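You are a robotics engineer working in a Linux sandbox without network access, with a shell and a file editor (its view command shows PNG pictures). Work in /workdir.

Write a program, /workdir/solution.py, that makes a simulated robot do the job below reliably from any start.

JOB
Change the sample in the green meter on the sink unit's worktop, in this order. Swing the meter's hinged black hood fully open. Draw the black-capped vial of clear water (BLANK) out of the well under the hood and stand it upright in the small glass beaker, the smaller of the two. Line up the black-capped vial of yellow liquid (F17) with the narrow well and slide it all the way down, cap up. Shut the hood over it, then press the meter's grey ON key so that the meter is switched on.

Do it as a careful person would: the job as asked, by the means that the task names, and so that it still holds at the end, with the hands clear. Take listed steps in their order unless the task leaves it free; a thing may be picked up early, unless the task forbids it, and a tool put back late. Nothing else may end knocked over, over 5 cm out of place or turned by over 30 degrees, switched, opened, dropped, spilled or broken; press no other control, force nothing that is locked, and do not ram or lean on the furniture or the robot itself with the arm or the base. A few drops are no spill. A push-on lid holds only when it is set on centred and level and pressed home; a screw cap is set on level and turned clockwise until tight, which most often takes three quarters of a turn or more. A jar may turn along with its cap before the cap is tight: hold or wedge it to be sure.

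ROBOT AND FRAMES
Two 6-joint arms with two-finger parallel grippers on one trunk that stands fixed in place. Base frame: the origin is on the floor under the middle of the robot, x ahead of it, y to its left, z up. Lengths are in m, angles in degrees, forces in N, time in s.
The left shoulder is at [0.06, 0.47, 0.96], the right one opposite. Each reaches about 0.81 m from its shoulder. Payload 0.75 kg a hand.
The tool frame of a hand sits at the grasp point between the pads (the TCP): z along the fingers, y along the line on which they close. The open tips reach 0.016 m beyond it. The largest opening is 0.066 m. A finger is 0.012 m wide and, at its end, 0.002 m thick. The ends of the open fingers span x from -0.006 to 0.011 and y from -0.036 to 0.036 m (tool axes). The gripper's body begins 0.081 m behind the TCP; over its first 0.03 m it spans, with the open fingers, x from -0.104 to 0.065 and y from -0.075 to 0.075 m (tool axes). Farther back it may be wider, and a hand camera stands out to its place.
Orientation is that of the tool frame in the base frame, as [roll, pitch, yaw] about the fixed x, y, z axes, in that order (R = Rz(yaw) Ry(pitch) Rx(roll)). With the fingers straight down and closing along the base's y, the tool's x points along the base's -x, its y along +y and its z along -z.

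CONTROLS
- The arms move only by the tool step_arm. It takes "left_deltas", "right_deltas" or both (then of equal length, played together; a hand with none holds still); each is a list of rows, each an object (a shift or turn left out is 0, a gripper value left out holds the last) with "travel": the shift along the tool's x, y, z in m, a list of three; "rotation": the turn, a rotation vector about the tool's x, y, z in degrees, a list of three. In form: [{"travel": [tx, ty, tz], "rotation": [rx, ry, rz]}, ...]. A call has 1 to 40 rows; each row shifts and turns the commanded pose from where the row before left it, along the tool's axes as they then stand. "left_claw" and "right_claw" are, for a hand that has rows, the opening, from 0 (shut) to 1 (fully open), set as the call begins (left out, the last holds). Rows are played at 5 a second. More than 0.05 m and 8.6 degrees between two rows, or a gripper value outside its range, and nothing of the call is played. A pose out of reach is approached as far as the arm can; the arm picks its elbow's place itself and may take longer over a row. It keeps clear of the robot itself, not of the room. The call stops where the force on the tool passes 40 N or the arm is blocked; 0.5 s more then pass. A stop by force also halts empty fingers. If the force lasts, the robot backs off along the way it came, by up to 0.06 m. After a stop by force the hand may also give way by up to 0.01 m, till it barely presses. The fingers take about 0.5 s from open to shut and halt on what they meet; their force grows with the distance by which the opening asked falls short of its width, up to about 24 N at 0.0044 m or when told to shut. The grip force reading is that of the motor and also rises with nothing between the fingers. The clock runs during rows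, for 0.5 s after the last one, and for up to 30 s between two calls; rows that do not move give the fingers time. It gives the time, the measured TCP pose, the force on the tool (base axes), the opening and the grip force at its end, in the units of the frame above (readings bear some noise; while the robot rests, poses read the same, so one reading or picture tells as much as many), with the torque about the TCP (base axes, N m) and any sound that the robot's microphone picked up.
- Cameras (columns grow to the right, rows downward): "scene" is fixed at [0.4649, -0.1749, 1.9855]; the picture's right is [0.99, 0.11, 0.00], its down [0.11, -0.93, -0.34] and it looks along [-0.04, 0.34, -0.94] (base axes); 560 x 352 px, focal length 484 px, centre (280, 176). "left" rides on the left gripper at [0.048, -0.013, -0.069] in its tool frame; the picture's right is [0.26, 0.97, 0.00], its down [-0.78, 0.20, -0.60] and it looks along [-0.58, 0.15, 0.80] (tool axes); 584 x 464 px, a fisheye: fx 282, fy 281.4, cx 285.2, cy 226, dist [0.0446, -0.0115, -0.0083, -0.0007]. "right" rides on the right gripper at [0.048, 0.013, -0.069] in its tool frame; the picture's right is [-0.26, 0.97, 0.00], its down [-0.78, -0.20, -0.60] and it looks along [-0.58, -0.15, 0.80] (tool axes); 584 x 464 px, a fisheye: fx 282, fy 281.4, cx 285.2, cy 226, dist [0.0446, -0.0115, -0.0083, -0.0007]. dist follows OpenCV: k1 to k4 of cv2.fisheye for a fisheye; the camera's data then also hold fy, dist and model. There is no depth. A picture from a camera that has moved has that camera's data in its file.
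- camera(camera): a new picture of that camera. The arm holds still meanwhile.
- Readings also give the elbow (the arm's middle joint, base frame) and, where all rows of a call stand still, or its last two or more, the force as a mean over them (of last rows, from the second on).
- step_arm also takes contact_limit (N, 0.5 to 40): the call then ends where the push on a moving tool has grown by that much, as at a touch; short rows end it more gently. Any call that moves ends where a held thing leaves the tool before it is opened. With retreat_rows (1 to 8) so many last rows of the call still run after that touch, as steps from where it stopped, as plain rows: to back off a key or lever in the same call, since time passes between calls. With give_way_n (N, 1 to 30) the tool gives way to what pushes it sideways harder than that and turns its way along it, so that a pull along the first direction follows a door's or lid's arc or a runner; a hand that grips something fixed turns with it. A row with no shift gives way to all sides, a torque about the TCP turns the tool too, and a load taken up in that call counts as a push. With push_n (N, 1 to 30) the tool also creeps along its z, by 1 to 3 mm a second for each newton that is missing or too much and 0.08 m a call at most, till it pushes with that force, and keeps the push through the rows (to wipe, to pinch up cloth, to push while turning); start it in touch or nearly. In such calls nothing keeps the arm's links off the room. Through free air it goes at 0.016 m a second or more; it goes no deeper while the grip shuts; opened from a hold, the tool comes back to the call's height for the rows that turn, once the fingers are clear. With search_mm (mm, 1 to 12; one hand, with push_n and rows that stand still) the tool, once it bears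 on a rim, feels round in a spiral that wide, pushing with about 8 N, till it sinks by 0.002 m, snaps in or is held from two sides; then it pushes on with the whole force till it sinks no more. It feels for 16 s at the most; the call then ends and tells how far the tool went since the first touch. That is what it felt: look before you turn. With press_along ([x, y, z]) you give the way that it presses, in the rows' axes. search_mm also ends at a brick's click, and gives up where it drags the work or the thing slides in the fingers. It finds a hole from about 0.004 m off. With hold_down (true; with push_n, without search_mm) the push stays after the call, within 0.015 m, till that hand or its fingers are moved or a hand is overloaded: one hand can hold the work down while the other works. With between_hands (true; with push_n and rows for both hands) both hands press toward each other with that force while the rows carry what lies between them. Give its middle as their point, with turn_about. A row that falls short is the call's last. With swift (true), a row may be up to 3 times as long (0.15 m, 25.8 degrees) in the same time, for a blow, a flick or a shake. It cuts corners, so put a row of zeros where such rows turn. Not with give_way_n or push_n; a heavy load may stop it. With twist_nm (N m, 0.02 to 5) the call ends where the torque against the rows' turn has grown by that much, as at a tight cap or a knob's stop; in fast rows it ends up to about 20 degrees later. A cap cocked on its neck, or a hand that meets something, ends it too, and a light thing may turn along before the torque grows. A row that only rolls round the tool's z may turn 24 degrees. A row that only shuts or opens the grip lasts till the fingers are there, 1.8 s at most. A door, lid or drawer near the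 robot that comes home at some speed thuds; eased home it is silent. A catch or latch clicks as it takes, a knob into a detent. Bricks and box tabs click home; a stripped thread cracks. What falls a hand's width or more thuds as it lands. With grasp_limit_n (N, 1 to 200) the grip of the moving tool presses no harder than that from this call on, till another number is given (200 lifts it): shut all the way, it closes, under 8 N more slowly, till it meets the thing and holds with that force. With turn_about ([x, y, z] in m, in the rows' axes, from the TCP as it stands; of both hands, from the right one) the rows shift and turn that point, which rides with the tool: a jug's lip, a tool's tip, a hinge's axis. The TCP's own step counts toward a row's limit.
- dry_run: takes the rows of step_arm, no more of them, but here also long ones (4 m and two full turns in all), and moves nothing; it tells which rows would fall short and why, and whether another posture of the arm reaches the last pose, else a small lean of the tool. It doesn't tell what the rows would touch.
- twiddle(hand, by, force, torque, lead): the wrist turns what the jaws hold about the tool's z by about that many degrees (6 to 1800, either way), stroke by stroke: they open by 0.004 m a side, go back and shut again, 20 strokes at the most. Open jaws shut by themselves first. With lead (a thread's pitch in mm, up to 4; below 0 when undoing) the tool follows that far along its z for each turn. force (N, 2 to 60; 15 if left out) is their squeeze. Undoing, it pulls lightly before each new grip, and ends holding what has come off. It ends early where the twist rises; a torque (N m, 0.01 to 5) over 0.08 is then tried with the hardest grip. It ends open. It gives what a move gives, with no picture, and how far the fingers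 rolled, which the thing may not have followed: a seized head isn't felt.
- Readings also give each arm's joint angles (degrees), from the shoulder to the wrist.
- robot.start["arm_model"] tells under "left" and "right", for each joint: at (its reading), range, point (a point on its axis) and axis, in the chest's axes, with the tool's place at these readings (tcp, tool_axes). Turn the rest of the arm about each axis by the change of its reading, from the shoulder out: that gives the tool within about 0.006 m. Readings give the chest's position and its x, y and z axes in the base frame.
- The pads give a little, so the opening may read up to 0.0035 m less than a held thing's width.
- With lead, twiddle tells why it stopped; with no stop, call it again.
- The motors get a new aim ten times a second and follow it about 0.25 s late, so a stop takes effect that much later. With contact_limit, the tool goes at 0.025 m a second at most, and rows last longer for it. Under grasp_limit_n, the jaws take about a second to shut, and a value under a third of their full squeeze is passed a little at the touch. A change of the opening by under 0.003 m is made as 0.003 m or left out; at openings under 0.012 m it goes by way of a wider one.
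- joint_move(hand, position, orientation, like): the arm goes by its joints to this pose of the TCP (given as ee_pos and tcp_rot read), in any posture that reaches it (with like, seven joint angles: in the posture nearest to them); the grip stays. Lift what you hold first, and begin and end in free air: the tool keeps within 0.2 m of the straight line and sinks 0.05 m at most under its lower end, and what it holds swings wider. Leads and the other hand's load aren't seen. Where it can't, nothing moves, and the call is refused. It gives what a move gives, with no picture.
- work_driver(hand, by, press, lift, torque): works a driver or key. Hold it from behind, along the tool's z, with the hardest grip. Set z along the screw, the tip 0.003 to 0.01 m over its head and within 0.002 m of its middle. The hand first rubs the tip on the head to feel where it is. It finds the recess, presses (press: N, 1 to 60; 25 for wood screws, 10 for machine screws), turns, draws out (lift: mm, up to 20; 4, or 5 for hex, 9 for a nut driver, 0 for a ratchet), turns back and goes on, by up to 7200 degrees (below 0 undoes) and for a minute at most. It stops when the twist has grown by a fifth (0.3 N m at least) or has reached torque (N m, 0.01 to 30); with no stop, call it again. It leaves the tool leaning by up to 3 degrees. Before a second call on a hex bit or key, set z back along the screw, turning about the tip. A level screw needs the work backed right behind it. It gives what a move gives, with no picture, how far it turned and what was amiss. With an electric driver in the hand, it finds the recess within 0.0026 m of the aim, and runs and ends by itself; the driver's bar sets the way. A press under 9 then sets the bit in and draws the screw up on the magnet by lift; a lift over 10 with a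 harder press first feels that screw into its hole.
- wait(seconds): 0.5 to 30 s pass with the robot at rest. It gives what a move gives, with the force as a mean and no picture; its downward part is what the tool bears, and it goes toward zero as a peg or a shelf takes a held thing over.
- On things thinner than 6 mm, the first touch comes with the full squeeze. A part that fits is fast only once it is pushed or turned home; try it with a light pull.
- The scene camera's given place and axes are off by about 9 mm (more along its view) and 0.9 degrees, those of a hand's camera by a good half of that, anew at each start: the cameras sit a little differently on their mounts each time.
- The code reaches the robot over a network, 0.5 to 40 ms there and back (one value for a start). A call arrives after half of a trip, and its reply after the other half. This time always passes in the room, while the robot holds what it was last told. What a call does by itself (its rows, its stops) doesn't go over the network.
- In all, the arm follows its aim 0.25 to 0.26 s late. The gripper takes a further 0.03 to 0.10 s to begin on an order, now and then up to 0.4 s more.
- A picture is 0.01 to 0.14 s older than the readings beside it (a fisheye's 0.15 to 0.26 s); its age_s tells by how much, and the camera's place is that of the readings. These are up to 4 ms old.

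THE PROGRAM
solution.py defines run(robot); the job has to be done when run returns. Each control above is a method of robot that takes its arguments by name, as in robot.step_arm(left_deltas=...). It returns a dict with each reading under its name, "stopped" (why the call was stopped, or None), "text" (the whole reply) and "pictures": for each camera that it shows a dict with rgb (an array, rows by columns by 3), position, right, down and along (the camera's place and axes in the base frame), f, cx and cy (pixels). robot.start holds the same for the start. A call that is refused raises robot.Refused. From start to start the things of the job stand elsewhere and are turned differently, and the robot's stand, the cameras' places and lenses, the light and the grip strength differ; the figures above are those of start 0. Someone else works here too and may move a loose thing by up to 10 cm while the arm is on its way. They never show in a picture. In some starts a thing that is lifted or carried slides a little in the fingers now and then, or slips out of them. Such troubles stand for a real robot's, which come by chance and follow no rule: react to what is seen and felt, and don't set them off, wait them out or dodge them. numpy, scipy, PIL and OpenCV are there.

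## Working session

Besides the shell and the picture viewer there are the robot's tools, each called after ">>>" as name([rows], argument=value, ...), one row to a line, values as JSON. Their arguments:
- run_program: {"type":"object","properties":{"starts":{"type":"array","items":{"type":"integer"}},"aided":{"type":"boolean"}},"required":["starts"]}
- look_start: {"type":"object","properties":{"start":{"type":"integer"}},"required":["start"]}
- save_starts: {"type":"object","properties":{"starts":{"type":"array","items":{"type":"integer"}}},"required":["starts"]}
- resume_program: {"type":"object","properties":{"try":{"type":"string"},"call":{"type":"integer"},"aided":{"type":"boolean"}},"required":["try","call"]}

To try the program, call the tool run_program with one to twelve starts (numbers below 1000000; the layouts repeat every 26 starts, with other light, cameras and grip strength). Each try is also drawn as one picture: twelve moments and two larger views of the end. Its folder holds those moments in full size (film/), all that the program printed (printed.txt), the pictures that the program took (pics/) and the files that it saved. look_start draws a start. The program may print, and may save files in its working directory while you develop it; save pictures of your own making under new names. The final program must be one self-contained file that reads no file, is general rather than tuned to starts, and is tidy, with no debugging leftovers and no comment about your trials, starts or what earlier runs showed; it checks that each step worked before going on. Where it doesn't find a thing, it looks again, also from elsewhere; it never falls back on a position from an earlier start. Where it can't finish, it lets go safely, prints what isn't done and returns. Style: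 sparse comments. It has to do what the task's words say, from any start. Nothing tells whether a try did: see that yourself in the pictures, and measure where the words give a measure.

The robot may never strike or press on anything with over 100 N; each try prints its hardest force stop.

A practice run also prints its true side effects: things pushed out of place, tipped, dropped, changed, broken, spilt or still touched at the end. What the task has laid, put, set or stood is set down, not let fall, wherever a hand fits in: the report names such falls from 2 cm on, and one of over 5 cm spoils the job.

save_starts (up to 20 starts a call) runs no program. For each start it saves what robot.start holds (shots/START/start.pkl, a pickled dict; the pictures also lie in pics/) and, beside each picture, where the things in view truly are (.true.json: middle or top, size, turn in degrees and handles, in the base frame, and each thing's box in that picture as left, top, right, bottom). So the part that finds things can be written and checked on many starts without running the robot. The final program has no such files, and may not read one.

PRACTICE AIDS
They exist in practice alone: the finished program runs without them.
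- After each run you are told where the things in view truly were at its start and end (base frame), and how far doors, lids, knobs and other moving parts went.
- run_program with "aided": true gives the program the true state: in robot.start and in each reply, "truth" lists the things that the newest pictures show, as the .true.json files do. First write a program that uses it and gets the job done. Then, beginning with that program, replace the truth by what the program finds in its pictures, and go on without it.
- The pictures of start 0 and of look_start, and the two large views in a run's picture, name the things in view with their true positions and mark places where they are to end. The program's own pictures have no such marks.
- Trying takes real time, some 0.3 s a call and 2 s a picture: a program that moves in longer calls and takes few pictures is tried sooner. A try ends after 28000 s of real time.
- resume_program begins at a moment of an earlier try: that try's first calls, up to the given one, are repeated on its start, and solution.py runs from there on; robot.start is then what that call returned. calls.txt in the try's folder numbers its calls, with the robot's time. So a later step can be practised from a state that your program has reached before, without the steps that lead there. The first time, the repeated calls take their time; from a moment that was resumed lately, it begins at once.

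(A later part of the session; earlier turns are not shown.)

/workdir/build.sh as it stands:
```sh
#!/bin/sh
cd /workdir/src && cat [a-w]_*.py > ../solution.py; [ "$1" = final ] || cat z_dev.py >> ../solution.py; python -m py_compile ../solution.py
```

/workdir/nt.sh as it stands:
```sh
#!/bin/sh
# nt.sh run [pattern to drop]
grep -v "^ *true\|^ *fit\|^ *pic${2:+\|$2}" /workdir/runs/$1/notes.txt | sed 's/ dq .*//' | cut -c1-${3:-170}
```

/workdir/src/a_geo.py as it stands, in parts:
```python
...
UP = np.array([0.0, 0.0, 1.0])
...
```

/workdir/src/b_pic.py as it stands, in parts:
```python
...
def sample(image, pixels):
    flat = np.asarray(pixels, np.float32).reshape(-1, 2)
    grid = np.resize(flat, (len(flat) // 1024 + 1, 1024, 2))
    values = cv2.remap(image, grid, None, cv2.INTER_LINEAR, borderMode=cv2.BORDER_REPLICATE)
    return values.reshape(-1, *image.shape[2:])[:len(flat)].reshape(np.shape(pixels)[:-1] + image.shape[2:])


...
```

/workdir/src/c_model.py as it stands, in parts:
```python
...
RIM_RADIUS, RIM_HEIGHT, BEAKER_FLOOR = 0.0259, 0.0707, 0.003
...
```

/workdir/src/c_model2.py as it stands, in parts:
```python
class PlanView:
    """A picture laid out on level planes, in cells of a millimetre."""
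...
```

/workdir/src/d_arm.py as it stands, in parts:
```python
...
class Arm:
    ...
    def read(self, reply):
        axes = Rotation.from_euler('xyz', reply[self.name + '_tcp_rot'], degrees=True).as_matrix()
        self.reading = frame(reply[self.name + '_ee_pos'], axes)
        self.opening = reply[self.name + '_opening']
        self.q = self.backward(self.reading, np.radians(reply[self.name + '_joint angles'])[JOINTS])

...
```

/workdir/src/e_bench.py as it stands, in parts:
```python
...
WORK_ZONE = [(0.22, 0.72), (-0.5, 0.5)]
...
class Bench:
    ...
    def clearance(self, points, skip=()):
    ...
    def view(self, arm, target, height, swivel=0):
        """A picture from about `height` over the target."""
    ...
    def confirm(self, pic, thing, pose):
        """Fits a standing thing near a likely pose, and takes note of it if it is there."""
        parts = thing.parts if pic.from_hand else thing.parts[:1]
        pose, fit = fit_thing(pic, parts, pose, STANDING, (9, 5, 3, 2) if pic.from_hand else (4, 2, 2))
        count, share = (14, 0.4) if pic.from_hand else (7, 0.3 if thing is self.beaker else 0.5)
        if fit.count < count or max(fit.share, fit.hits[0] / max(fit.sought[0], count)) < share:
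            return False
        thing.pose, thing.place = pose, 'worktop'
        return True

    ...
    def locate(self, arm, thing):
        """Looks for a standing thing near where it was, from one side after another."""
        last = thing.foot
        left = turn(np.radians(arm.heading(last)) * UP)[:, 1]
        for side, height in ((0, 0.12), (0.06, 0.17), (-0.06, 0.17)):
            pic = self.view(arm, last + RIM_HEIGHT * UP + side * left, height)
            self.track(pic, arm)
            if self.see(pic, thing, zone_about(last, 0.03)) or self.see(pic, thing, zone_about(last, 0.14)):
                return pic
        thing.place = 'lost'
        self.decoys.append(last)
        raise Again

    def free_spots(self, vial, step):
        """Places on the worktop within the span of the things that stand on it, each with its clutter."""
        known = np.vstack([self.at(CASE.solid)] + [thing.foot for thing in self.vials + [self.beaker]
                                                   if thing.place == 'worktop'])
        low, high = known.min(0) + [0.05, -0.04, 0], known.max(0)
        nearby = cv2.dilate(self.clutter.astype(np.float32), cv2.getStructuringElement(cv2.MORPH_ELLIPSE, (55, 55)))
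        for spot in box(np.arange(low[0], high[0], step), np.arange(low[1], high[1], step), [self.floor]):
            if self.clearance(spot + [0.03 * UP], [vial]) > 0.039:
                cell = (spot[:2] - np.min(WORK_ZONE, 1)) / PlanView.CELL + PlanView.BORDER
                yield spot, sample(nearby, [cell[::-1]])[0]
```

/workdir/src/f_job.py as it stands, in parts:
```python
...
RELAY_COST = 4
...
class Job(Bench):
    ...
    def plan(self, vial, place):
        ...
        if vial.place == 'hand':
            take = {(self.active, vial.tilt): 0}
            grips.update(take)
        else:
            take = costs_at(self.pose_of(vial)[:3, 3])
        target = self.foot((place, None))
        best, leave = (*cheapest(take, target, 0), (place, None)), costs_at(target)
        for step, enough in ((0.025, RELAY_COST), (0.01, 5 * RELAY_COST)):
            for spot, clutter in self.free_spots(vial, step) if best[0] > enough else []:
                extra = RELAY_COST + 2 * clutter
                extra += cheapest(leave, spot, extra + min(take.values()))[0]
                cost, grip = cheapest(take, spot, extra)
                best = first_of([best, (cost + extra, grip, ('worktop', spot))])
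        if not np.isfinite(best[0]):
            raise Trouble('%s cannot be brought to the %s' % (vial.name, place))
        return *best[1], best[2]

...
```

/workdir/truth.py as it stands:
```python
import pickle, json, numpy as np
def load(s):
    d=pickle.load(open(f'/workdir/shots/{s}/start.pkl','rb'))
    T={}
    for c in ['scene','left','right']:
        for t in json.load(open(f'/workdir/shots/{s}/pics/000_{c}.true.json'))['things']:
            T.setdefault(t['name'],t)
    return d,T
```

View /workdir/v/a.png

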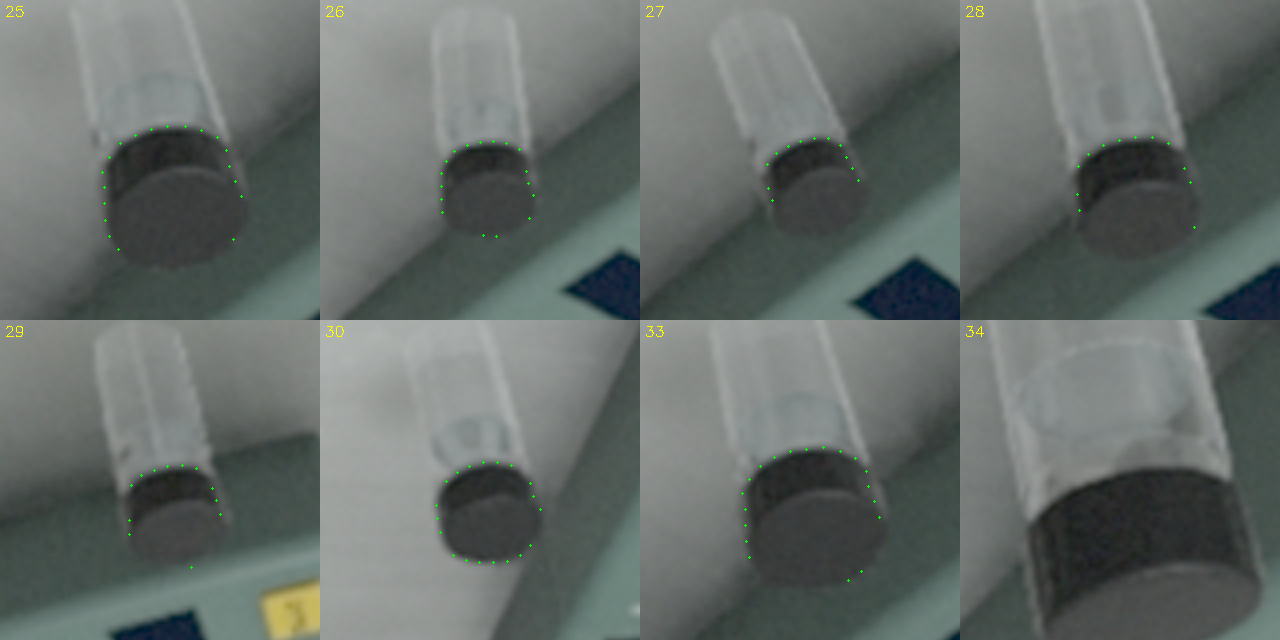

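```bash
cd /workdir && ./nt.sh 031_start150101 "track True\|see \|confirm" 150 | sed -n '/pick (left, 45/,/bring (the F17/p'; ./nt.sh 031_start45503 "track True\|see \|confirm" 150 | sed -n '/pick (left, 55/,/swing_hood/p'
```

```text
  > pick (left, 45, the BLANK vial)  #30
    grip (0.042,) 0.042 0.1
    mv l 4 [ 494.3  114.4 1035.9] miss [-0.29  0.97  1.94 -0.26 -0.    0.17] F [15.7, -12.4, 3.5] op 0.042 
    mv l 4 [ 509.4  102.1 1016. ] miss [-0.86 -0.03 -0.53  0.13  0.04  0.07] F [-13.1, 11.6, -2.7] op 0.042 
    mv l 4 [ 521.6   91.9 1000.3] miss [-0.3  -0.02 -0.51  0.21  0.14 -0.09] F [-14.8, 11.2, -2.3] op 0.042 
    grip (0, 20) 0.0255 17.7
    mv l 9 [ 522.9   91.9 1073.1] miss [-0.57  0.42  0.11 -0.17 -0.02  0.23] F [-1.2, 1.8, -9.7] op 0.0255 
    in_hand [ 0.8  0.1 67.8] 44.9
  > refresh ()  #39
      track False meter [471.76  89.57 910.14   0.11] hood 100.3
      track False meter [471.76  89.57 910.14   0.11] hood 100.3
    see_meter -> False
  plan -> (left, 45, (beaker, None)) BLANK vial in_hand [ 0.8  0.1 67.8] 44.9
  > put (left, the BLANK vial, (beaker, None))  #40
    in_hand [ 0.6  0.  67.9] 44.8
    mv l 21 [ 344.9 -118.1 1073.3] miss [ 0.11  0.23 -1.71 -0.01  0.5   0.02] F [-11.7, 24.9, -9.1] op 0.0255 
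    in_hand [ 0.4  0.1 68. ] 44.7
    mv l 8 [ 394.5  -85.8 1075.7] miss [-0.28  0.2   0.65 -0.24 -0.2   0.06] F [-12.2, 19.1, -7.3] op 0.0255 
    in_hand [ 0.3  0.  68. ] 44.5
    mv l 3 [ 396.   -86.5 1064.9] miss [-0.1  -0.09 -2.43  0.02 -0.09  0.02] F [-3.7, 4.5, 1.9] op 0.0255 
    in_hand [ 0.1  0.  68.1] 44.6
    mv l 2 [ 396.1  -86.2 1061.8] miss [ 0.16 -0.54 -0.87  0.12 -0.05  0.01] F [3.9, -6.1, 7.2] op 0.0255 
    in_hand [ 0.  -0.  68.1] 44.5
    mv l 4 [ 396.1  -86.3 1052. ] miss [-0.11 -0.64 -2.88  0.04  0.01 -0.05] F [11.7, -18.3, 6.6] op 0.0255 
    in_hand [-0.1 -0.  68.1] 44.4
    mv l 8 [ 396.1  -86.3 1000.4] miss [ 0.16 -0.17  1.31  0.04 -0.17 -0.21] F [1.6, -3.5, 5.9] op 0.0255 
    in_hand [ 0.7 -0.  67.1] 40.2
    mv l 3 [396.1 -86.3 993.5] miss [ 0.73 -0.78  2.54 -0.04 -0.22 -0.22] F [2.5, -4.4, 5.8] op 0.0255 
    in_hand [ 1.1  0.  66.5] 38.2
    grip (0.03,) 0.0304 0.0
    mv l 4 [ 395.   -85.5 1013. ] miss [-1.65 -0.97  3.54 -0.29 -0.14  0.02] F [0.1, 3.3, -8.8] op 0.0304 
    mv l 4 [ 383.5  -70.8 1034.2] miss [ 1.01  0.44  1.61  0.21 -0.24  0.01] F [12.4, -20.1, 1.8] op 0.0304 
    whereabouts -> True BLANK vial beaker [400.  -93.2 916.8]
> bring (the F17 vial, well)  #60
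  > pick (left, 55, the F17 vial)  #68
    grip (0.042,) 0.0424 0.0
    mv l 5 [ 473.2  -27.8 1017.3] miss [-0.57 -3.22  1.41 -0.1  -0.18 -0.01] F [4.1, -3.3, 6.2] op 0.0424 
    mv l 4 [ 488.7  -45.8 1001.7] miss [-0.2   0.93 -0.88 -0.02  0.03 -0.12] F [-16.5, 17.6, -2.7] op 0.0424 
    mv l 4 [500.4 -59.7 989.3] miss [ 0.36  0.07  0.31  0.13  0.16 -0.01] F [-17.4, 18.7, -3.8] op 0.0424 
    grip (0, 20) 0.0256 19.8
    mv l 10 [ 501.1  -60.1 1076.1] miss [ 0.19 -0.75 -1.34  0.09 -0.1  -0.15] F [-20.0, 23.4, -9.5] op 0.0256 
    in_hand [-1.7 -0.3 70.7] 56.8
  > refresh ()  #78
      track False meter [470.99  87.89 911.87  -0.5 ] hood 99.7
      track False meter [470.99  87.89 911.87  -0.5 ] hood 99.7
    see_meter -> False
  plan -> (left, 55, (well, None)) F17 vial in_hand [-1.7 -0.3 70.7] 56.8
  > put (left, the F17 vial, (well, None))  #79
    mv l 9 [ 518.8   92.6 1057.9] miss [ 0.25 -0.27  2.7   0.03 -0.35 -0.03] F [16.6, -12.4, 1.5] op 0.0256 
    in_hand [ 1.7  0.1 69.3] 53.4
    mv l 3 [ 521.6   90.  1047.6] miss [-1.21  1.11 -3.23  0.2   0.13 -0.04] F [-15.8, 10.1, -5.1] op 0.0256 
    mv l 1 [ 521.6   90.  1047.6] miss [ 0.06  0.3   0.11 -0.13  0.03  0.19] F [-9.0, 6.6, -1.8] op 0.0256 
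    in_hand [ 2.4  0.1 69.1] 53.6
    mv l 2 [ 521.8   89.5 1045.6] miss [-0.01  1.03 -0.01 -0.05 -0.16  0.09] F [11.5, -6.6, 3.8] op 0.0256 
    mv l 1 [ 521.8   89.5 1045.6] miss [-0.02  0.17 -0.38  0.2  -0.01  0.06] F [-15.9, 11.0, -6.2] op 0.0256 
    in_hand [ 2.6  0.1 69.1] 53.7
    mv l 4 [ 522.    89.3 1035.6] miss [ 0.59 -1.09  0.13 -0.01  0.37 -0.1 ] F [2.5, -2.0, 6.2] op 0.0256 
    in_hand [ 2.2  0.  69.1] 53.4
    mv l 5 [ 522.    89.3 1006.7] miss [ 1.54 -1.08 -1.53  0.17  0.02 -0.15] F [3.5, -2.3, 5.7] op 0.0256 
    in_hand [ 3.   0.1 69. ] 53.9
    mv l 3 [ 522.    89.3 1000.5] miss [ 0.86  0.14  1.88 -0.06 -0.12 -0.01] F [18.1, -10.3, -0.8] op 0.0256 
    in_hand [ 3.1  0.1 69. ] 53.9
    grip (0.038,) 0.0376 0.0
    mv l 4 [ 522.5   90.8 1019.1] miss [ 0.38  0.95  3.   -0.12 -0.34 -0.  ] F [-2.0, 0.3, -8.9] op 0.0376 
    mv l 4 [ 511.2  107.6 1036.2] miss [ 0.93  0.61 -0.99 -0.02  0.14  0.04] F [15.1, -11.9, -0.2] op 0.0376 
      in_well -> True F17 vial lost [524.5  88.2 924.4]
    whereabouts -> True F17 vial well [524.5  88.2 924.4]
> swing_hood (0)  #98
```

```bash
cd /workdir && python - <<'E'
def rep(f,a,b):
    s=open('src/'+f).read(); assert s.count(a)==1,(f,a,s.count(a)); open('src/'+f,'w').write(s.replace(a,b))
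rep('e_bench.py',"""        count, share = (14, 0.4) if pic.from_hand else (7, 0.3 if thing is self.beaker else 0.5)
""","""        if thing is self.beaker:
            count, share = (14, 0.4) if pic.from_hand else (7, 0.3)
        else:
            count, share = (10, 0.4) if pic.from_hand else (7, 0.5)
""")
rep('e_bench.py',"""        for side, height in ((0, 0.12), (0.06, 0.17), (-0.06, 0.17)):
            pic = self.view(arm, last + RIM_HEIGHT * UP + side * left, height)
""","""        for side, height in ((0, 0.12), (1, 0.15), (-1, 0.15)):
            pic = self.view(arm, last + RIM_HEIGHT * UP + 0.04 * side * left, height, -20 * side)
""")
rep('e_bench.py',"""        \"\"\"Places on the worktop within the span of the things that stand on it, each with its clutter.\"\"\"
""","""        \"\"\"Places on the worktop within the span of the things that stand on it, and how crowded each is.\"\"\"
""")
rep('e_bench.py',"""            if self.clearance(spot + [0.03 * UP], [vial]) > 0.039:
                cell = (spot[:2] - np.min(WORK_ZONE, 1)) / PlanView.CELL + PlanView.BORDER
                yield spot, sample(nearby, [cell[::-1]])[0]
""","""            room = self.clearance(spot + [0.05 * UP], [vial])
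            if room > 0.039:
                cell = (spot[:2] - np.min(WORK_ZONE, 1)) / PlanView.CELL + PlanView.BORDER
                yield spot, 2 * sample(nearby, [cell[::-1]])[0] + (0.06 - room) / 0.02
""")
rep('f_job.py',"""            for spot, clutter in self.free_spots(vial, step) if best[0] > enough else []:
                extra = RELAY_COST + 2 * clutter
""","""            for spot, crowding in self.free_spots(vial, step) if best[0] > enough else []:
                extra = RELAY_COST + crowding
""")
E
python t11.py 2 3 5 6 7 11 15 16 21 23; cat t23.py
```

```text
2 err [ 0.43 -1.  ] [-0.73 -0.98] left 40 beaker | right 35 worktop [ 0.46 -0.02]| left 45 well | t 1.6 2.8
3 err [1.   1.02] [-0.37 -0.09] left 45 beaker | left 55 well | t 1.7 1.5
5 err [ 0.55 -0.51] [ 0.68 -1.23] left 45 beaker | right 30 worktop [ 0.42 -0.04]| left 40 well | t 1.6 2.8
6 err [-1.32  2.2 ] [-1.55 -0.18] left 45 worktop [ 0.46 -0.02]| right 35 beaker | right 45 worktop [0.46 0.  ]| left 40 well | t 1.5 4.6
7 err [-2.66  1.51] [-0.95 -0.36] left 45 beaker | right 30 worktop [ 0.42 -0.05]| left 45 well | t 1.4 2.5
11 err [1.64 1.18] [1.29 0.37] left 35 worktop [0.41 0.  ]| right 35 beaker | left 50 well | t 1.4 2.6
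15 err [ 4.76 -4.13] [ 1.65 -1.84] left 35 worktop [ 0.41 -0.01]| right 35 beaker | left 35 well | t 1.4 2.7
16 err [ 0.59 -3.11] [ 0.48 -2.45] left 30 worktop [0.41 0.04]| right 50 beaker | left 45 well | t 1.7 2.1
21 err [-0.89  0.31] [-0.77 -1.14] left 40 worktop [ 0.41 -0.03]| right 30 beaker | right 40 worktop [ 0.41 -0.01]| left 35 well | t 1.5 3.1
23 err [ 2.42 -2.89] [ 0.51 -1.09] left 30 worktop [ 0.33 -0.01]| right 30 beaker | left 35 well | t 1.0 2.3
from lib import *
import re
from collections import Counter
C=Counter()
for d in sorted(glob.glob('runs/019*')+glob.glob('runs/02[0-3]*')+glob.glob('runs/027*')):
    try: L=getlog(d[5:])
    except Exception: continue
    n=None
    for l in open(d+'/notes.txt'):
        l=l.strip()
        if l.startswith('pic '): n=int(l.split()[1])
        m=re.match(r'confirm -> (True|False) (F17|BLANK) vial worktop \[(.*)\]',l)
        if m and L[n]['arm'] and n<60 and (m[1]=='True' or '268853' in d):
            y=is_yellow(topic(L[n]),frame(np.array(m[3].split(),float)/1000)); C[m[2],y]+=1
            if y is not None and y!=(m[2]=='F17'): print(d,n,m[2],y)
print(C)
```

```bash
cd /workdir && ./build.sh && python -c "
import random
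random.seed(78)
r=[random.randrange(100,38000)*26+l for l in (16,3,6,11,21,15,23,0,1,4,8,10,13,14,17,18,19,20,22,24,25,12,7,5)]
print(r[:12]); print(r[12:])"
```

```text
[322364, 166195, 514130, 441101, 731011, 60777, 253575, 685386, 324117, 805406, 648084, 932812]
[18629, 404080, 300187, 594586, 725783, 577662, 695496, 319148, 300299, 616732, 624657, 94385]
```

>>> run_program(starts=[322364,166195,514130,441101,731011,60777,253575,685386,324117,805406,648084,932812])

```text
start 322364: the program ran to its end; ended at 245 s after 165 calls; force stops 0; side effects: none; picture: runs/032_start322364/film.png
truly, at the start (base frame, m): meter hood middle [0.518, 0.158, 0.99], turned to -0.0 degrees (shut 0.0, open 100.0); small beaker middle [0.577, -0.046, 0.946], turned 156.0 degrees; sample vial middle [0.5, 0.008, 0.945], turned 90.0 degrees; meter power key middle [0.385, 0.178, 0.963], slid to -0.0 (shut 0.0, open 0.002); meter read key middle [0.385, 0.138, 0.963], slid to -0.0 (shut 0.0, open 0.002); turbidity meter middle [0.467, 0.158, 0.936], turned 0.0 degrees; vial cap middle [0.5, 0.008, 0.977], turned 90.0 degrees; sponge middle [0.4, -0.2, 0.926]; top sink unit drawer middle [0.525, 0.178, 0.787], slid to 0.0 (shut 0.0, open 0.475)
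truly, at the end (base frame, m): meter hood middle [0.518, 0.158, 0.99], turned to -0.0 degrees (shut 0.0, open 100.0); small beaker middle [0.577, -0.046, 0.946], turned 156.0 degrees; meter power key middle [0.385, 0.178, 0.963], slid to -0.0 (shut 0.0, open 0.002); sponge middle [0.4, -0.2, 0.926]; meter read key middle [0.385, 0.138, 0.963], slid to -0.0 (shut 0.0, open 0.002); turbidity meter middle [0.467, 0.158, 0.936], turned 0.0 degrees; tap spout middle [0.75, -0.552, 1.182], turned to 0.0 degrees (shut 0.0, open 60.0); waste jug middle [0.66, -0.193, 0.982], turned 100.0 degrees
truly, parts that move: meter hood turns from 0 (shut) to 100 (open) degrees: -0 at the start, -0 to 100 on the way, -0 at the end; meter power key slides from 0 (shut) to 2 (open) mm: -0 at the start, -0 to 2 on the way, -0 at the end; meter read key slides from 0 (shut) to 2 (open) mm: -0 at the start, -0 to -0 on the way, -0 at the end; top sink unit drawer slides from 0 (shut) to 475 (open) mm: 0 at the start, 0 to 0 on the way, 0 at the end; tap spout turns from 0 (shut) to 60 (open) degrees: 0 at the start, 0 to 0 on the way, 0 at the end; second sink unit drawer slides from 0 (shut) to 475 (open) mm: 0 at the start, 0 to 0 on the way, 0 at the end

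start 166195: the program ran to its end; ended at 208 s after 136 calls; force stops 0; side effects: none; picture: runs/032_start166195/film.png
truly, at the start (base frame, m): meter hood middle [0.518, 0.088, 0.99], turned to -0.0 degrees (shut 0.0, open 100.0); small beaker middle [0.392, -0.089, 0.946], turned 76.0 degrees; sample vial middle [0.5, -0.062, 0.945], turned 90.0 degrees; meter power key middle [0.385, 0.108, 0.963], slid to -0.0 (shut 0.0, open 0.002); meter read key middle [0.385, 0.068, 0.963], slid to -0.0 (shut 0.0, open 0.002); turbidity meter middle [0.467, 0.088, 0.936], turned 0.0 degrees; sponge middle [0.4, -0.25, 0.926]; vial cap middle [0.5, -0.062, 0.977], turned 90.0 degrees
truly, at the end (base frame, m): meter hood middle [0.518, 0.088, 0.99], turned to -0.0 degrees (shut 0.0, open 100.0); sample vial middle [0.393, -0.09, 0.948], turned 70.0 degrees; small beaker middle [0.392, -0.089, 0.946], turned 76.0 degrees; meter power key middle [0.386, 0.108, 0.963], slid to -0.0 (shut 0.0, open 0.002); sponge middle [0.4, -0.25, 0.926]; dish cloth middle [0.534, 0.653, 0.851], its own corners [[0.665, 0.529, 0.851], [0.662, 0.767, 0.853], [0.419, 0.768, 0.851], [0.422, 0.531, 0.852]], 100% lying open; waste jug middle [0.66, -0.263, 0.982], turned 100.0 degrees; tap spout middle [0.75, -0.602, 1.182], turned to 0.0 degrees (shut 0.0, open 60.0); vial cap middle [0.393, -0.09, 0.98], turned 70.0 degrees; meter read key middle [0.385, 0.068, 0.963], slid to -0.0 (shut 0.0, open 0.002)
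truly, parts that move: meter hood turns from 0 (shut) to 100 (open) degrees: -0 at the start, -0 to 100 on the way, -0 at the end; meter power key slides from 0 (shut) to 2 (open) mm: -0 at the start, -0 to 2 on the way, -0 at the end; meter read key slides from 0 (shut) to 2 (open) mm: -0 at the start, -0 to -0 on the way, -0 at the end; tap spout turns from 0 (shut) to 60 (open) degrees: 0 at the start, 0 to 0 on the way, 0 at the end; top sink unit drawer slides from 0 (shut) to 475 (open) mm: 0 at the start, 0 to 0 on the way, 0 at the end; second sink unit drawer slides from 0 (shut) to 475 (open) mm: 0 at the start, 0 to 0 on the way, 0 at the end

start 514130: the program ran to its end; ended at 283 s after 192 calls; force stops 0; side effects: none; picture: runs/032_start514130/film.png
truly, at the start (base frame, m): meter hood middle [0.568, 0.105, 0.99], turned to -0.0 degrees (shut 0.0, open 100.0); small beaker middle [0.423, -0.158, 0.946], turned 156.0 degrees; sample vial middle [0.55, -0.045, 0.945], turned 90.0 degrees; meter power key middle [0.435, 0.125, 0.963], slid to -0.0 (shut 0.0, open 0.002); meter read key middle [0.435, 0.085, 0.963], slid to -0.0 (shut 0.0, open 0.002); turbidity meter middle [0.517, 0.105, 0.936], turned 0.0 degrees; vial cap middle [0.55, -0.045, 0.977], turned 90.0 degrees; sponge middle [0.45, -0.25, 0.926]
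truly, at the end (base frame, m): meter hood middle [0.569, 0.106, 0.991], turned to 0.6 degrees (shut 0.0, open 100.0); sample vial middle [0.423, -0.157, 0.948], turned 66.0 degrees; small beaker middle [0.423, -0.157, 0.946], turned 156.0 degrees; meter power key middle [0.437, 0.129, 0.963], slid to -0.0 (shut 0.0, open 0.002); sponge middle [0.45, -0.25, 0.926]; vial cap middle [0.423, -0.157, 0.98], turned 66.0 degrees; dish cloth middle [0.584, 0.653, 0.851], its own corners [[0.715, 0.529, 0.851], [0.712, 0.767, 0.853], [0.469, 0.768, 0.851], [0.472, 0.531, 0.852]], 100% lying open; meter read key middle [0.436, 0.089, 0.963], slid to -0.0 (shut 0.0, open 0.002); waste jug middle [0.71, -0.246, 0.982], turned 100.0 degrees
truly, parts that move: meter hood turns from 0 (shut) to 100 (open) degrees: -0 at the start, -0 to 100 on the way, 0.6 at the end; meter power key slides from 0 (shut) to 2 (open) mm: -0 at the start, -0 to 2 on the way, -0 at the end; meter read key slides from 0 (shut) to 2 (open) mm: -0 at the start, -0 to -0 on the way, -0 at the end; top sink unit drawer slides from 0 (shut) to 475 (open) mm: 0 at the start, 0 to 0 on the way, 0 at the end; second sink unit drawer slides from 0 (shut) to 475 (open) mm: 0 at the start, 0 to 0 on the way, 0 at the end

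start 441101: the program ran to its end; ended at 233 s after 158 calls; force stops 0; side effects: none; picture: runs/032_start441101/film.png
truly, at the start (base frame, m): meter hood middle [0.518, 0.109, 0.99], turned to -0.0 degrees (shut 0.0, open 100.0); small beaker middle [0.422, -0.158, 0.946], turned 26.0 degrees; sample vial middle [0.5, -0.041, 0.945], turned 90.0 degrees; meter power key middle [0.385, 0.129, 0.963], slid to -0.0 (shut 0.0, open 0.002); meter read key middle [0.385, 0.089, 0.963], slid to -0.0 (shut 0.0, open 0.002); sponge middle [0.4, -0.3, 0.926]; turbidity meter middle [0.467, 0.109, 0.936], turned 0.0 degrees; vial cap middle [0.5, -0.041, 0.977], turned 90.0 degrees
truly, at the end (base frame, m): meter hood middle [0.519, 0.109, 0.99], turned to 0.0 degrees (shut 0.0, open 100.0); sample vial middle [0.424, -0.156, 0.948], turned 65.0 degrees; small beaker middle [0.422, -0.158, 0.946], turned 26.0 degrees; meter power key middle [0.387, 0.131, 0.963], slid to -0.0 (shut 0.0, open 0.002); sponge middle [0.4, -0.3, 0.926]; vial cap middle [0.424, -0.156, 0.98], turned 65.0 degrees; dish cloth middle [0.534, 0.603, 0.851], its own corners [[0.665, 0.479, 0.851], [0.662, 0.717, 0.853], [0.419, 0.718, 0.851], [0.422, 0.481, 0.852]], 100% lying open; meter read key middle [0.386, 0.091, 0.963], slid to -0.0 (shut 0.0, open 0.002); waste jug middle [0.66, -0.242, 0.982], turned 100.0 degrees; turbidity meter middle [0.469, 0.11, 0.936], turned -1.0 degrees; tap spout middle [0.75, -0.652, 1.182], turned to 0.0 degrees (shut 0.0, open 60.0)
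truly, parts that move: meter hood turns from 0 (shut) to 100 (open) degrees: -0 at the start, -0 to 100 on the way, 0 at the end; meter power key slides from 0 (shut) to 2 (open) mm: -0 at the start, -0 to 2 on the way, -0 at the end; meter read key slides from 0 (shut) to 2 (open) mm: -0 at the start, -0 to -0 on the way, -0 at the end; tap spout turns from 0 (shut) to 60 (open) degrees: 0 at the start, 0 to 0 on the way, 0 at the end; top sink unit drawer slides from 0 (shut) to 475 (open) mm: 0 at the start, 0 to 0 on the way, 0 at the end; second sink unit drawer slides from 0 (shut) to 475 (open) mm: 0 at the start, 0 to 0 on the way, 0 at the end

start 731011: the program ran to its end; ended at 273 s after 184 calls; force stops 0; side effects: none; picture: runs/032_start731011/film.png
truly, at the start (base frame, m): meter hood middle [0.518, 0.095, 0.99], turned to -0.0 degrees (shut 0.0, open 100.0); small beaker middle [0.522, -0.168, 0.946], turned 69.0 degrees; sample vial middle [0.5, -0.055, 0.945], turned 90.0 degrees; meter power key middle [0.385, 0.115, 0.963], slid to -0.0 (shut 0.0, open 0.002); meter read key middle [0.385, 0.075, 0.963], slid to -0.0 (shut 0.0, open 0.002); turbidity meter middle [0.467, 0.095, 0.936], turned 0.0 degrees; vial cap middle [0.5, -0.055, 0.977], turned 90.0 degrees; sponge middle [0.4, -0.3, 0.926]
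truly, at the end (base frame, m): meter hood middle [0.518, 0.095, 0.99], turned to -0.0 degrees (shut 0.0, open 100.0); sample vial middle [0.524, -0.165, 0.948], turned 55.0 degrees; small beaker middle [0.522, -0.168, 0.946], turned 69.0 degrees; meter power key middle [0.385, 0.116, 0.963], slid to -0.0 (shut 0.0, open 0.002); sponge middle [0.4, -0.3, 0.926]; vial cap middle [0.524, -0.165, 0.98], turned 55.0 degrees; waste jug middle [0.66, -0.255, 0.982], turned 100.0 degrees; tap spout middle [0.75, -0.652, 1.182], turned to 0.0 degrees (shut 0.0, open 60.0); meter read key middle [0.385, 0.076, 0.963], slid to -0.0 (shut 0.0, open 0.002); turbidity meter middle [0.468, 0.095, 0.936], turned 0.0 degrees
truly, parts that move: meter hood turns from 0 (shut) to 100 (open) degrees: -0 at the start, -0 to 100 on the way, -0 at the end; meter power key slides from 0 (shut) to 2 (open) mm: -0 at the start, -0 to 2 on the way, -0 at the end; meter read key slides from 0 (shut) to 2 (open) mm: -0 at the start, -0 to -0 on the way, -0 at the end; top sink unit drawer slides from 0 (shut) to 475 (open) mm: 0 at the start, 0 to 0 on the way, 0 at the end; tap spout turns from 0 (shut) to 60 (open) degrees: 0 at the start, 0 to 0 on the way, 0 at the end; second sink unit drawer slides from 0 (shut) to 475 (open) mm: 0 at the start, 0 to 0 on the way, 0 at the end

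start 60777: the program ran to its end; ended at 237 s after 161 calls; force stops 0; side effects: none; picture: runs/032_start60777/film.png
truly, at the start (base frame, m): meter hood middle [0.518, 0.251, 0.99], turned to -0.0 degrees (shut 0.0, open 100.0); small beaker middle [0.516, -0.092, 0.946], turned -70.0 degrees; sample vial middle [0.5, 0.101, 0.945], turned 90.0 degrees; meter power key middle [0.385, 0.271, 0.963], slid to -0.0 (shut 0.0, open 0.002); meter read key middle [0.385, 0.231, 0.963], slid to -0.0 (shut 0.0, open 0.002); turbidity meter middle [0.467, 0.251, 0.936], turned 0.0 degrees; vial cap middle [0.5, 0.101, 0.977], turned 90.0 degrees; sponge middle [0.4, -0.1, 0.926]
truly, at the end (base frame, m): meter hood middle [0.517, 0.251, 0.99], turned to -0.0 degrees (shut 0.0, open 100.0); small beaker middle [0.516, -0.092, 0.946], turned -70.0 degrees; meter power key middle [0.385, 0.271, 0.963], slid to -0.0 (shut 0.0, open 0.002); meter read key middle [0.385, 0.231, 0.963], slid to -0.0 (shut 0.0, open 0.002); turbidity meter middle [0.467, 0.251, 0.936], turned 0.0 degrees; tap spout middle [0.75, -0.452, 1.182], turned to 0.0 degrees (shut 0.0, open 60.0); spray bottle trigger middle [0.566, -0.833, 1.135], turned to -0.0 degrees (shut 0.0, open 20.0); sponge middle [0.4, -0.1, 0.926]; vial cap middle [0.517, -0.092, 0.98], turned 49.0 degrees
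truly, parts that move: meter hood turns from 0 (shut) to 100 (open) degrees: -0 at the start, -0 to 100 on the way, -0 at the end; meter power key slides from 0 (shut) to 2 (open) mm: -0 at the start, -0 to 2 on the way, -0 at the end; meter read key slides from 0 (shut) to 2 (open) mm: -0 at the start, -0 to -0 on the way, -0 at the end; top sink unit drawer slides from 0 (shut) to 475 (open) mm: 0 at the start, 0 to 0 on the way, 0 at the end; tap spout turns from 0 (shut) to 60 (open) degrees: 0 at the start, 0 to 0 on the way, 0 at the end; spray bottle trigger turns from 0 (shut) to 20 (open) degrees: -0 at the start, -0 to -0 on the way, -0 at the end; second sink unit drawer slides from 0 (shut) to 475 (open) mm: 0 at the start, 0 to 0 on the way, 0 at the end

start 253575: the program ran to its end; ended at 255 s after 177 calls; force stops 0; side effects: none; picture: runs/032_start253575/film.png
truly, at the start (base frame, m): meter hood middle [0.437, 0.15, 0.99], turned to -0.0 degrees (shut 0.0, open 100.0); small beaker middle [0.32, -0.168, 0.946], turned -93.0 degrees; sample vial middle [0.419, 0.0, 0.945], turned 90.0 degrees; meter well top [0.439, 0.15, 0.922], turned 0.0 degrees; meter power key middle [0.304, 0.17, 0.963], slid to -0.0 (shut 0.0, open 0.002); meter read key middle [0.304, 0.13, 0.963], slid to -0.0 (shut 0.0, open 0.002); turbidity meter middle [0.386, 0.15, 0.936], turned 0.0 degrees; vial cap middle [0.419, 0.0, 0.977], turned 90.0 degrees; sponge middle [0.4, -0.3, 0.926]; waste jug middle [0.579, -0.2, 0.982], turned 100.0 degrees
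truly, at the end (base frame, m): meter hood middle [0.437, 0.15, 0.99], turned to -0.0 degrees (shut 0.0, open 100.0); sample vial middle [0.324, -0.166, 0.948], turned 83.0 degrees; small beaker middle [0.323, -0.167, 0.946], turned -91.0 degrees; meter power key middle [0.305, 0.171, 0.963], slid to -0.0 (shut 0.0, open 0.002); sponge middle [0.4, -0.3, 0.926]; vial cap middle [0.324, -0.166, 0.98], turned 83.0 degrees; dish cloth middle [0.534, 0.603, 0.851], its own corners [[0.665, 0.479, 0.851], [0.662, 0.717, 0.853], [0.419, 0.718, 0.851], [0.422, 0.481, 0.852]], 100% lying open; turbidity meter middle [0.387, 0.15, 0.936], turned -1.0 degrees; waste jug middle [0.579, -0.2, 0.982], turned 100.0 degrees; meter read key middle [0.305, 0.131, 0.963], slid to -0.0 (shut 0.0, open 0.002); tap spout middle [0.75, -0.652, 1.182], turned to 0.0 degrees (shut 0.0, open 60.0); jar lid middle [0.739, 0.32, 0.966], turned 90.0 degrees
truly, parts that move: meter hood turns from 0 (shut) to 100 (open) degrees: -0 at the start, -0 to 100 on the way, -0 at the end; meter power key slides from 0 (shut) to 2 (open) mm: -0 at the start, -0 to 2 on the way, -0 at the end; meter read key slides from 0 (shut) to 2 (open) mm: -0 at the start, -0 to -0 on the way, -0 at the end; tap spout turns from 0 (shut) to 60 (open) degrees: 0 at the start, 0 to 0 on the way, 0 at the end; top sink unit drawer slides from 0 (shut) to 475 (open) mm: 0 at the start, 0 to 0 on the way, 0 at the end; second sink unit drawer slides from 0 (shut) to 475 (open) mm: 0 at the start, 0 to 0 on the way, 0 at the end

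start 685386: the program ran to its end; ended at 187 s after 123 calls; force stops 0; side effects: none; picture: runs/032_start685386/film.png
truly, at the start (base frame, m): meter hood middle [0.555, 0.2, 0.99], turned to -0.0 degrees (shut 0.0, open 100.0); small beaker middle [0.429, 0.056, 0.946], turned -159.0 degrees; sample vial middle [0.537, 0.05, 0.945], turned 90.0 degrees; meter power key middle [0.422, 0.22, 0.963], slid to -0.0 (shut 0.0, open 0.002); meter read key middle [0.422, 0.18, 0.963], slid to -0.0 (shut 0.0, open 0.002); turbidity meter middle [0.504, 0.2, 0.936], turned 0.0 degrees; sponge middle [0.4, -0.25, 0.926]; vial cap middle [0.537, 0.05, 0.977], turned 90.0 degrees
truly, at the end (base frame, m): meter hood middle [0.555, 0.2, 0.99], turned to -0.0 degrees (shut 0.0, open 100.0); sample vial middle [0.43, 0.053, 0.948], turned 70.0 degrees; small beaker middle [0.429, 0.056, 0.946], turned -159.0 degrees; meter power key middle [0.422, 0.22, 0.963], slid to -0.0 (shut 0.0, open 0.002); sponge middle [0.4, -0.25, 0.926]; meter read key middle [0.422, 0.18, 0.963], slid to -0.0 (shut 0.0, open 0.002); turbidity meter middle [0.505, 0.2, 0.936], turned 0.0 degrees; dish cloth middle [0.534, 0.653, 0.851], its own corners [[0.665, 0.529, 0.851], [0.662, 0.767, 0.853], [0.419, 0.768, 0.851], [0.422, 0.531, 0.852]], 100% lying open; tap spout middle [0.75, -0.602, 1.182], turned to 0.0 degrees (shut 0.0, open 60.0)
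truly, parts that move: meter hood turns from 0 (shut) to 100 (open) degrees: -0 at the start, -0 to 100 on the way, -0 at the end; meter power key slides from 0 (shut) to 2 (open) mm: -0 at the start, -0 to 2 on the way, -0 at the end; meter read key slides from 0 (shut) to 2 (open) mm: -0 at the start, -0 to -0 on the way, -0 at the end; tap spout turns from 0 (shut) to 60 (open) degrees: 0 at the start, 0 to 0 on the way, 0 at the end; top sink unit drawer slides from 0 (shut) to 475 (open) mm: 0 at the start, 0 to 0 on the way, 0 at the end; second sink unit drawer slides from 0 (shut) to 475 (open) mm: 0 at the start, 0 to 0 on the way, 0 at the end

start 324117: the program ran to its end; ended at 195 s after 130 calls; force stops 0; side effects: none; picture: runs/032_start324117/film.png
truly, at the start (base frame, m): meter hood middle [0.481, 0.3, 0.99], turned to -0.0 degrees (shut 0.0, open 100.0); small beaker middle [0.338, 0.051, 0.946], turned 11.0 degrees; meter power key middle [0.348, 0.32, 0.963], slid to -0.0 (shut 0.0, open 0.002); meter read key middle [0.348, 0.28, 0.963], slid to -0.0 (shut 0.0, open 0.002); turbidity meter middle [0.43, 0.3, 0.936], turned 0.0 degrees; vial cap middle [0.463, 0.15, 0.977], turned 90.0 degrees; sponge middle [0.4, -0.15, 0.926]
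truly, at the end (base frame, m): meter hood middle [0.481, 0.3, 0.99], turned to 0.0 degrees (shut 0.0, open 100.0); sample vial middle [0.34, 0.049, 0.948], turned 56.0 degrees; small beaker middle [0.338, 0.051, 0.946], turned 11.0 degrees; meter power key middle [0.348, 0.32, 0.963], slid to -0.0 (shut 0.0, open 0.002); meter read key middle [0.348, 0.28, 0.963], slid to -0.0 (shut 0.0, open 0.002); turbidity meter middle [0.431, 0.3, 0.936], turned 0.0 degrees; sponge middle [0.4, -0.15, 0.926]; tap spout middle [0.75, -0.502, 1.182], turned to 0.0 degrees (shut 0.0, open 60.0)
truly, parts that move: meter hood turns from 0 (shut) to 100 (open) degrees: -0 at the start, -0 to 100 on the way, 0 at the end; meter power key slides from 0 (shut) to 2 (open) mm: -0 at the start, -0 to 2 on the way, -0 at the end; meter read key slides from 0 (shut) to 2 (open) mm: -0 at the start, -0 to -0 on the way, -0 at the end; tap spout turns from 0 (shut) to 60 (open) degrees: 0 at the start, 0 to 0 on the way, 0 at the end; top sink unit drawer slides from 0 (shut) to 475 (open) mm: 0 at the start, 0 to 0 on the way, 0 at the end; second sink unit drawer slides from 0 (shut) to 475 (open) mm: 0 at the start, 0 to 0 on the way, 0 at the end

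start 805406: the program ran to its end; ended at 186 s after 126 calls; force stops 0; side effects: none; picture: runs/032_start805406/film.png
truly, at the start (base frame, m): meter hood middle [0.487, 0.2, 0.99], turned to -0.0 degrees (shut 0.0, open 100.0); small beaker middle [0.352, -0.007, 0.946], turned 119.0 degrees; sample vial middle [0.469, 0.05, 0.945], turned 90.0 degrees; meter well top [0.489, 0.2, 0.922], turned 0.0 degrees; meter power key middle [0.354, 0.22, 0.963], slid to -0.0 (shut 0.0, open 0.002); meter read key middle [0.354, 0.18, 0.963], slid to -0.0 (shut 0.0, open 0.002); turbidity meter middle [0.436, 0.2, 0.936], turned 0.0 degrees; vial cap middle [0.469, 0.05, 0.977], turned 90.0 degrees; sponge middle [0.4, -0.25, 0.926]
truly, at the end (base frame, m): meter hood middle [0.487, 0.2, 0.99], turned to -0.0 degrees (shut 0.0, open 100.0); sample vial middle [0.355, -0.007, 0.948], turned 75.0 degrees; small beaker middle [0.352, -0.007, 0.946], turned 119.0 degrees; meter power key middle [0.354, 0.22, 0.963], slid to -0.0 (shut 0.0, open 0.002); sponge middle [0.4, -0.25, 0.926]; meter read key middle [0.354, 0.18, 0.963], slid to -0.0 (shut 0.0, open 0.002); turbidity meter middle [0.437, 0.2, 0.936], turned 0.0 degrees; dish cloth middle [0.534, 0.653, 0.851], its own corners [[0.665, 0.529, 0.851], [0.662, 0.767, 0.853], [0.419, 0.768, 0.851], [0.422, 0.531, 0.852]], 100% lying open; tap spout middle [0.75, -0.602, 1.182], turned to 0.0 degrees (shut 0.0, open 60.0); waste jug middle [0.629, -0.15, 0.982], turned 100.0 degrees
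truly, parts that move: meter hood turns from 0 (shut) to 100 (open) degrees: -0 at the start, -0 to 100 on the way, -0 at the end; meter power key slides from 0 (shut) to 2 (open) mm: -0 at the start, -0 to 2 on the way, -0 at the end; meter read key slides from 0 (shut) to 2 (open) mm: -0 at the start, -0 to -0 on the way, -0 at the end; tap spout turns from 0 (shut) to 60 (open) degrees: 0 at the start, 0 to 0 on the way, 0 at the end; top sink unit drawer slides from 0 (shut) to 475 (open) mm: 0 at the start, 0 to 0 on the way, 0 at the end; second sink unit drawer slides from 0 (shut) to 475 (open) mm: 0 at the start, 0 to 0 on the way, 0 at the end

start 648084: the program ran to its end; ended at 195 s after 128 calls; force stops 0; side effects: none; picture: runs/032_start648084/film.png
truly, at the start (base frame, m): meter hood middle [0.518, 0.186, 0.99], turned to -0.0 degrees (shut 0.0, open 100.0); small beaker middle [0.345, -0.055, 0.946], turned -31.0 degrees; sample vial middle [0.5, 0.036, 0.945], turned 90.0 degrees; meter well top [0.52, 0.186, 0.922], turned 0.0 degrees; meter power key middle [0.385, 0.206, 0.963], slid to -0.0 (shut 0.0, open 0.002); meter read key middle [0.385, 0.166, 0.963], slid to -0.0 (shut 0.0, open 0.002); turbidity meter middle [0.467, 0.186, 0.936], turned 0.0 degrees; vial cap middle [0.5, 0.036, 0.977], turned 90.0 degrees; sponge middle [0.4, -0.15, 0.926]; top sink unit drawer middle [0.525, 0.228, 0.787], slid to 0.0 (shut 0.0, open 0.475)
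truly, at the end (base frame, m): meter hood middle [0.517, 0.186, 0.99], turned to -0.0 degrees (shut 0.0, open 100.0); sample vial middle [0.347, -0.057, 0.948], turned 73.0 degrees; small beaker middle [0.345, -0.055, 0.946], turned -31.0 degrees; meter power key middle [0.385, 0.206, 0.963], slid to -0.0 (shut 0.0, open 0.002); meter read key middle [0.385, 0.166, 0.963], slid to -0.0 (shut 0.0, open 0.002); turbidity meter middle [0.467, 0.186, 0.936], turned 0.0 degrees; sponge middle [0.4, -0.15, 0.926]; tap spout middle [0.75, -0.502, 1.182], turned to 0.0 degrees (shut 0.0, open 60.0); vial cap middle [0.347, -0.057, 0.98], turned 73.0 degrees
truly, parts that move: meter hood turns from 0 (shut) to 100 (open) degrees: -0 at the start, -0 to 100 on the way, -0 at the end; meter power key slides from 0 (shut) to 2 (open) mm: -0 at the start, -0 to 2 on the way, -0 at the end; meter read key slides from 0 (shut) to 2 (open) mm: -0 at the start, -0 to -0 on the way, -0 at the end; top sink unit drawer slides from 0 (shut) to 475 (open) mm: 0 at the start, 0 to 0 on the way, 0 at the end; tap spout turns from 0 (shut) to 60 (open) degrees: 0 at the start, 0 to 0 on the way, 0 at the end; second sink unit drawer slides from 0 (shut) to 475 (open) mm: 0 at the start, 0 to 0 on the way, 0 at the end

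start 932812: the program ran to its end; ended at 183 s after 122 calls; force stops 0; side effects: none; picture: runs/032_start932812/film.png
truly, at the start (base frame, m): meter hood middle [0.568, 0.217, 0.99], turned to -0.0 degrees (shut 0.0, open 100.0); small beaker middle [0.388, -0.004, 0.946], turned 46.0 degrees; meter power key middle [0.435, 0.237, 0.963], slid to -0.0 (shut 0.0, open 0.002); meter read key middle [0.435, 0.197, 0.963], slid to -0.0 (shut 0.0, open 0.002); turbidity meter middle [0.517, 0.217, 0.936], turned 0.0 degrees; vial cap middle [0.55, 0.067, 0.977], turned 90.0 degrees; sponge middle [0.45, -0.15, 0.926]
truly, at the end (base frame, m): meter hood middle [0.568, 0.218, 0.99], turned to 0.0 degrees (shut 0.0, open 100.0); sample vial middle [0.389, -0.006, 0.948], turned 61.0 degrees; small beaker middle [0.388, -0.004, 0.946], turned 46.0 degrees; meter power key middle [0.435, 0.238, 0.963], slid to -0.0 (shut 0.0, open 0.002); meter read key middle [0.435, 0.198, 0.963], slid to -0.0 (shut 0.0, open 0.002); turbidity meter middle [0.518, 0.218, 0.936], turned 0.0 degrees; sponge middle [0.45, -0.15, 0.926]; tap spout middle [0.8, -0.502, 1.182], turned to 0.0 degrees (shut 0.0, open 60.0)
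truly, parts that move: meter hood turns from 0 (shut) to 100 (open) degrees: -0 at the start, -0 to 100 on the way, 0 at the end; meter power key slides from 0 (shut) to 2 (open) mm: -0 at the start, -0 to 2 on the way, -0 at the end; meter read key slides from 0 (shut) to 2 (open) mm: -0 at the start, -0 to -0 on the way, -0 at the end; tap spout turns from 0 (shut) to 60 (open) degrees: 0 at the start, 0 to 0 on the way, 0 at the end; top sink unit drawer slides from 0 (shut) to 475 (open) mm: 0 at the start, 0 to 0 on the way, 0 at the end; second sink unit drawer slides from 0 (shut) to 475 (open) mm: 0 at the start, 0 to 0 on the way, 0 at the end
```

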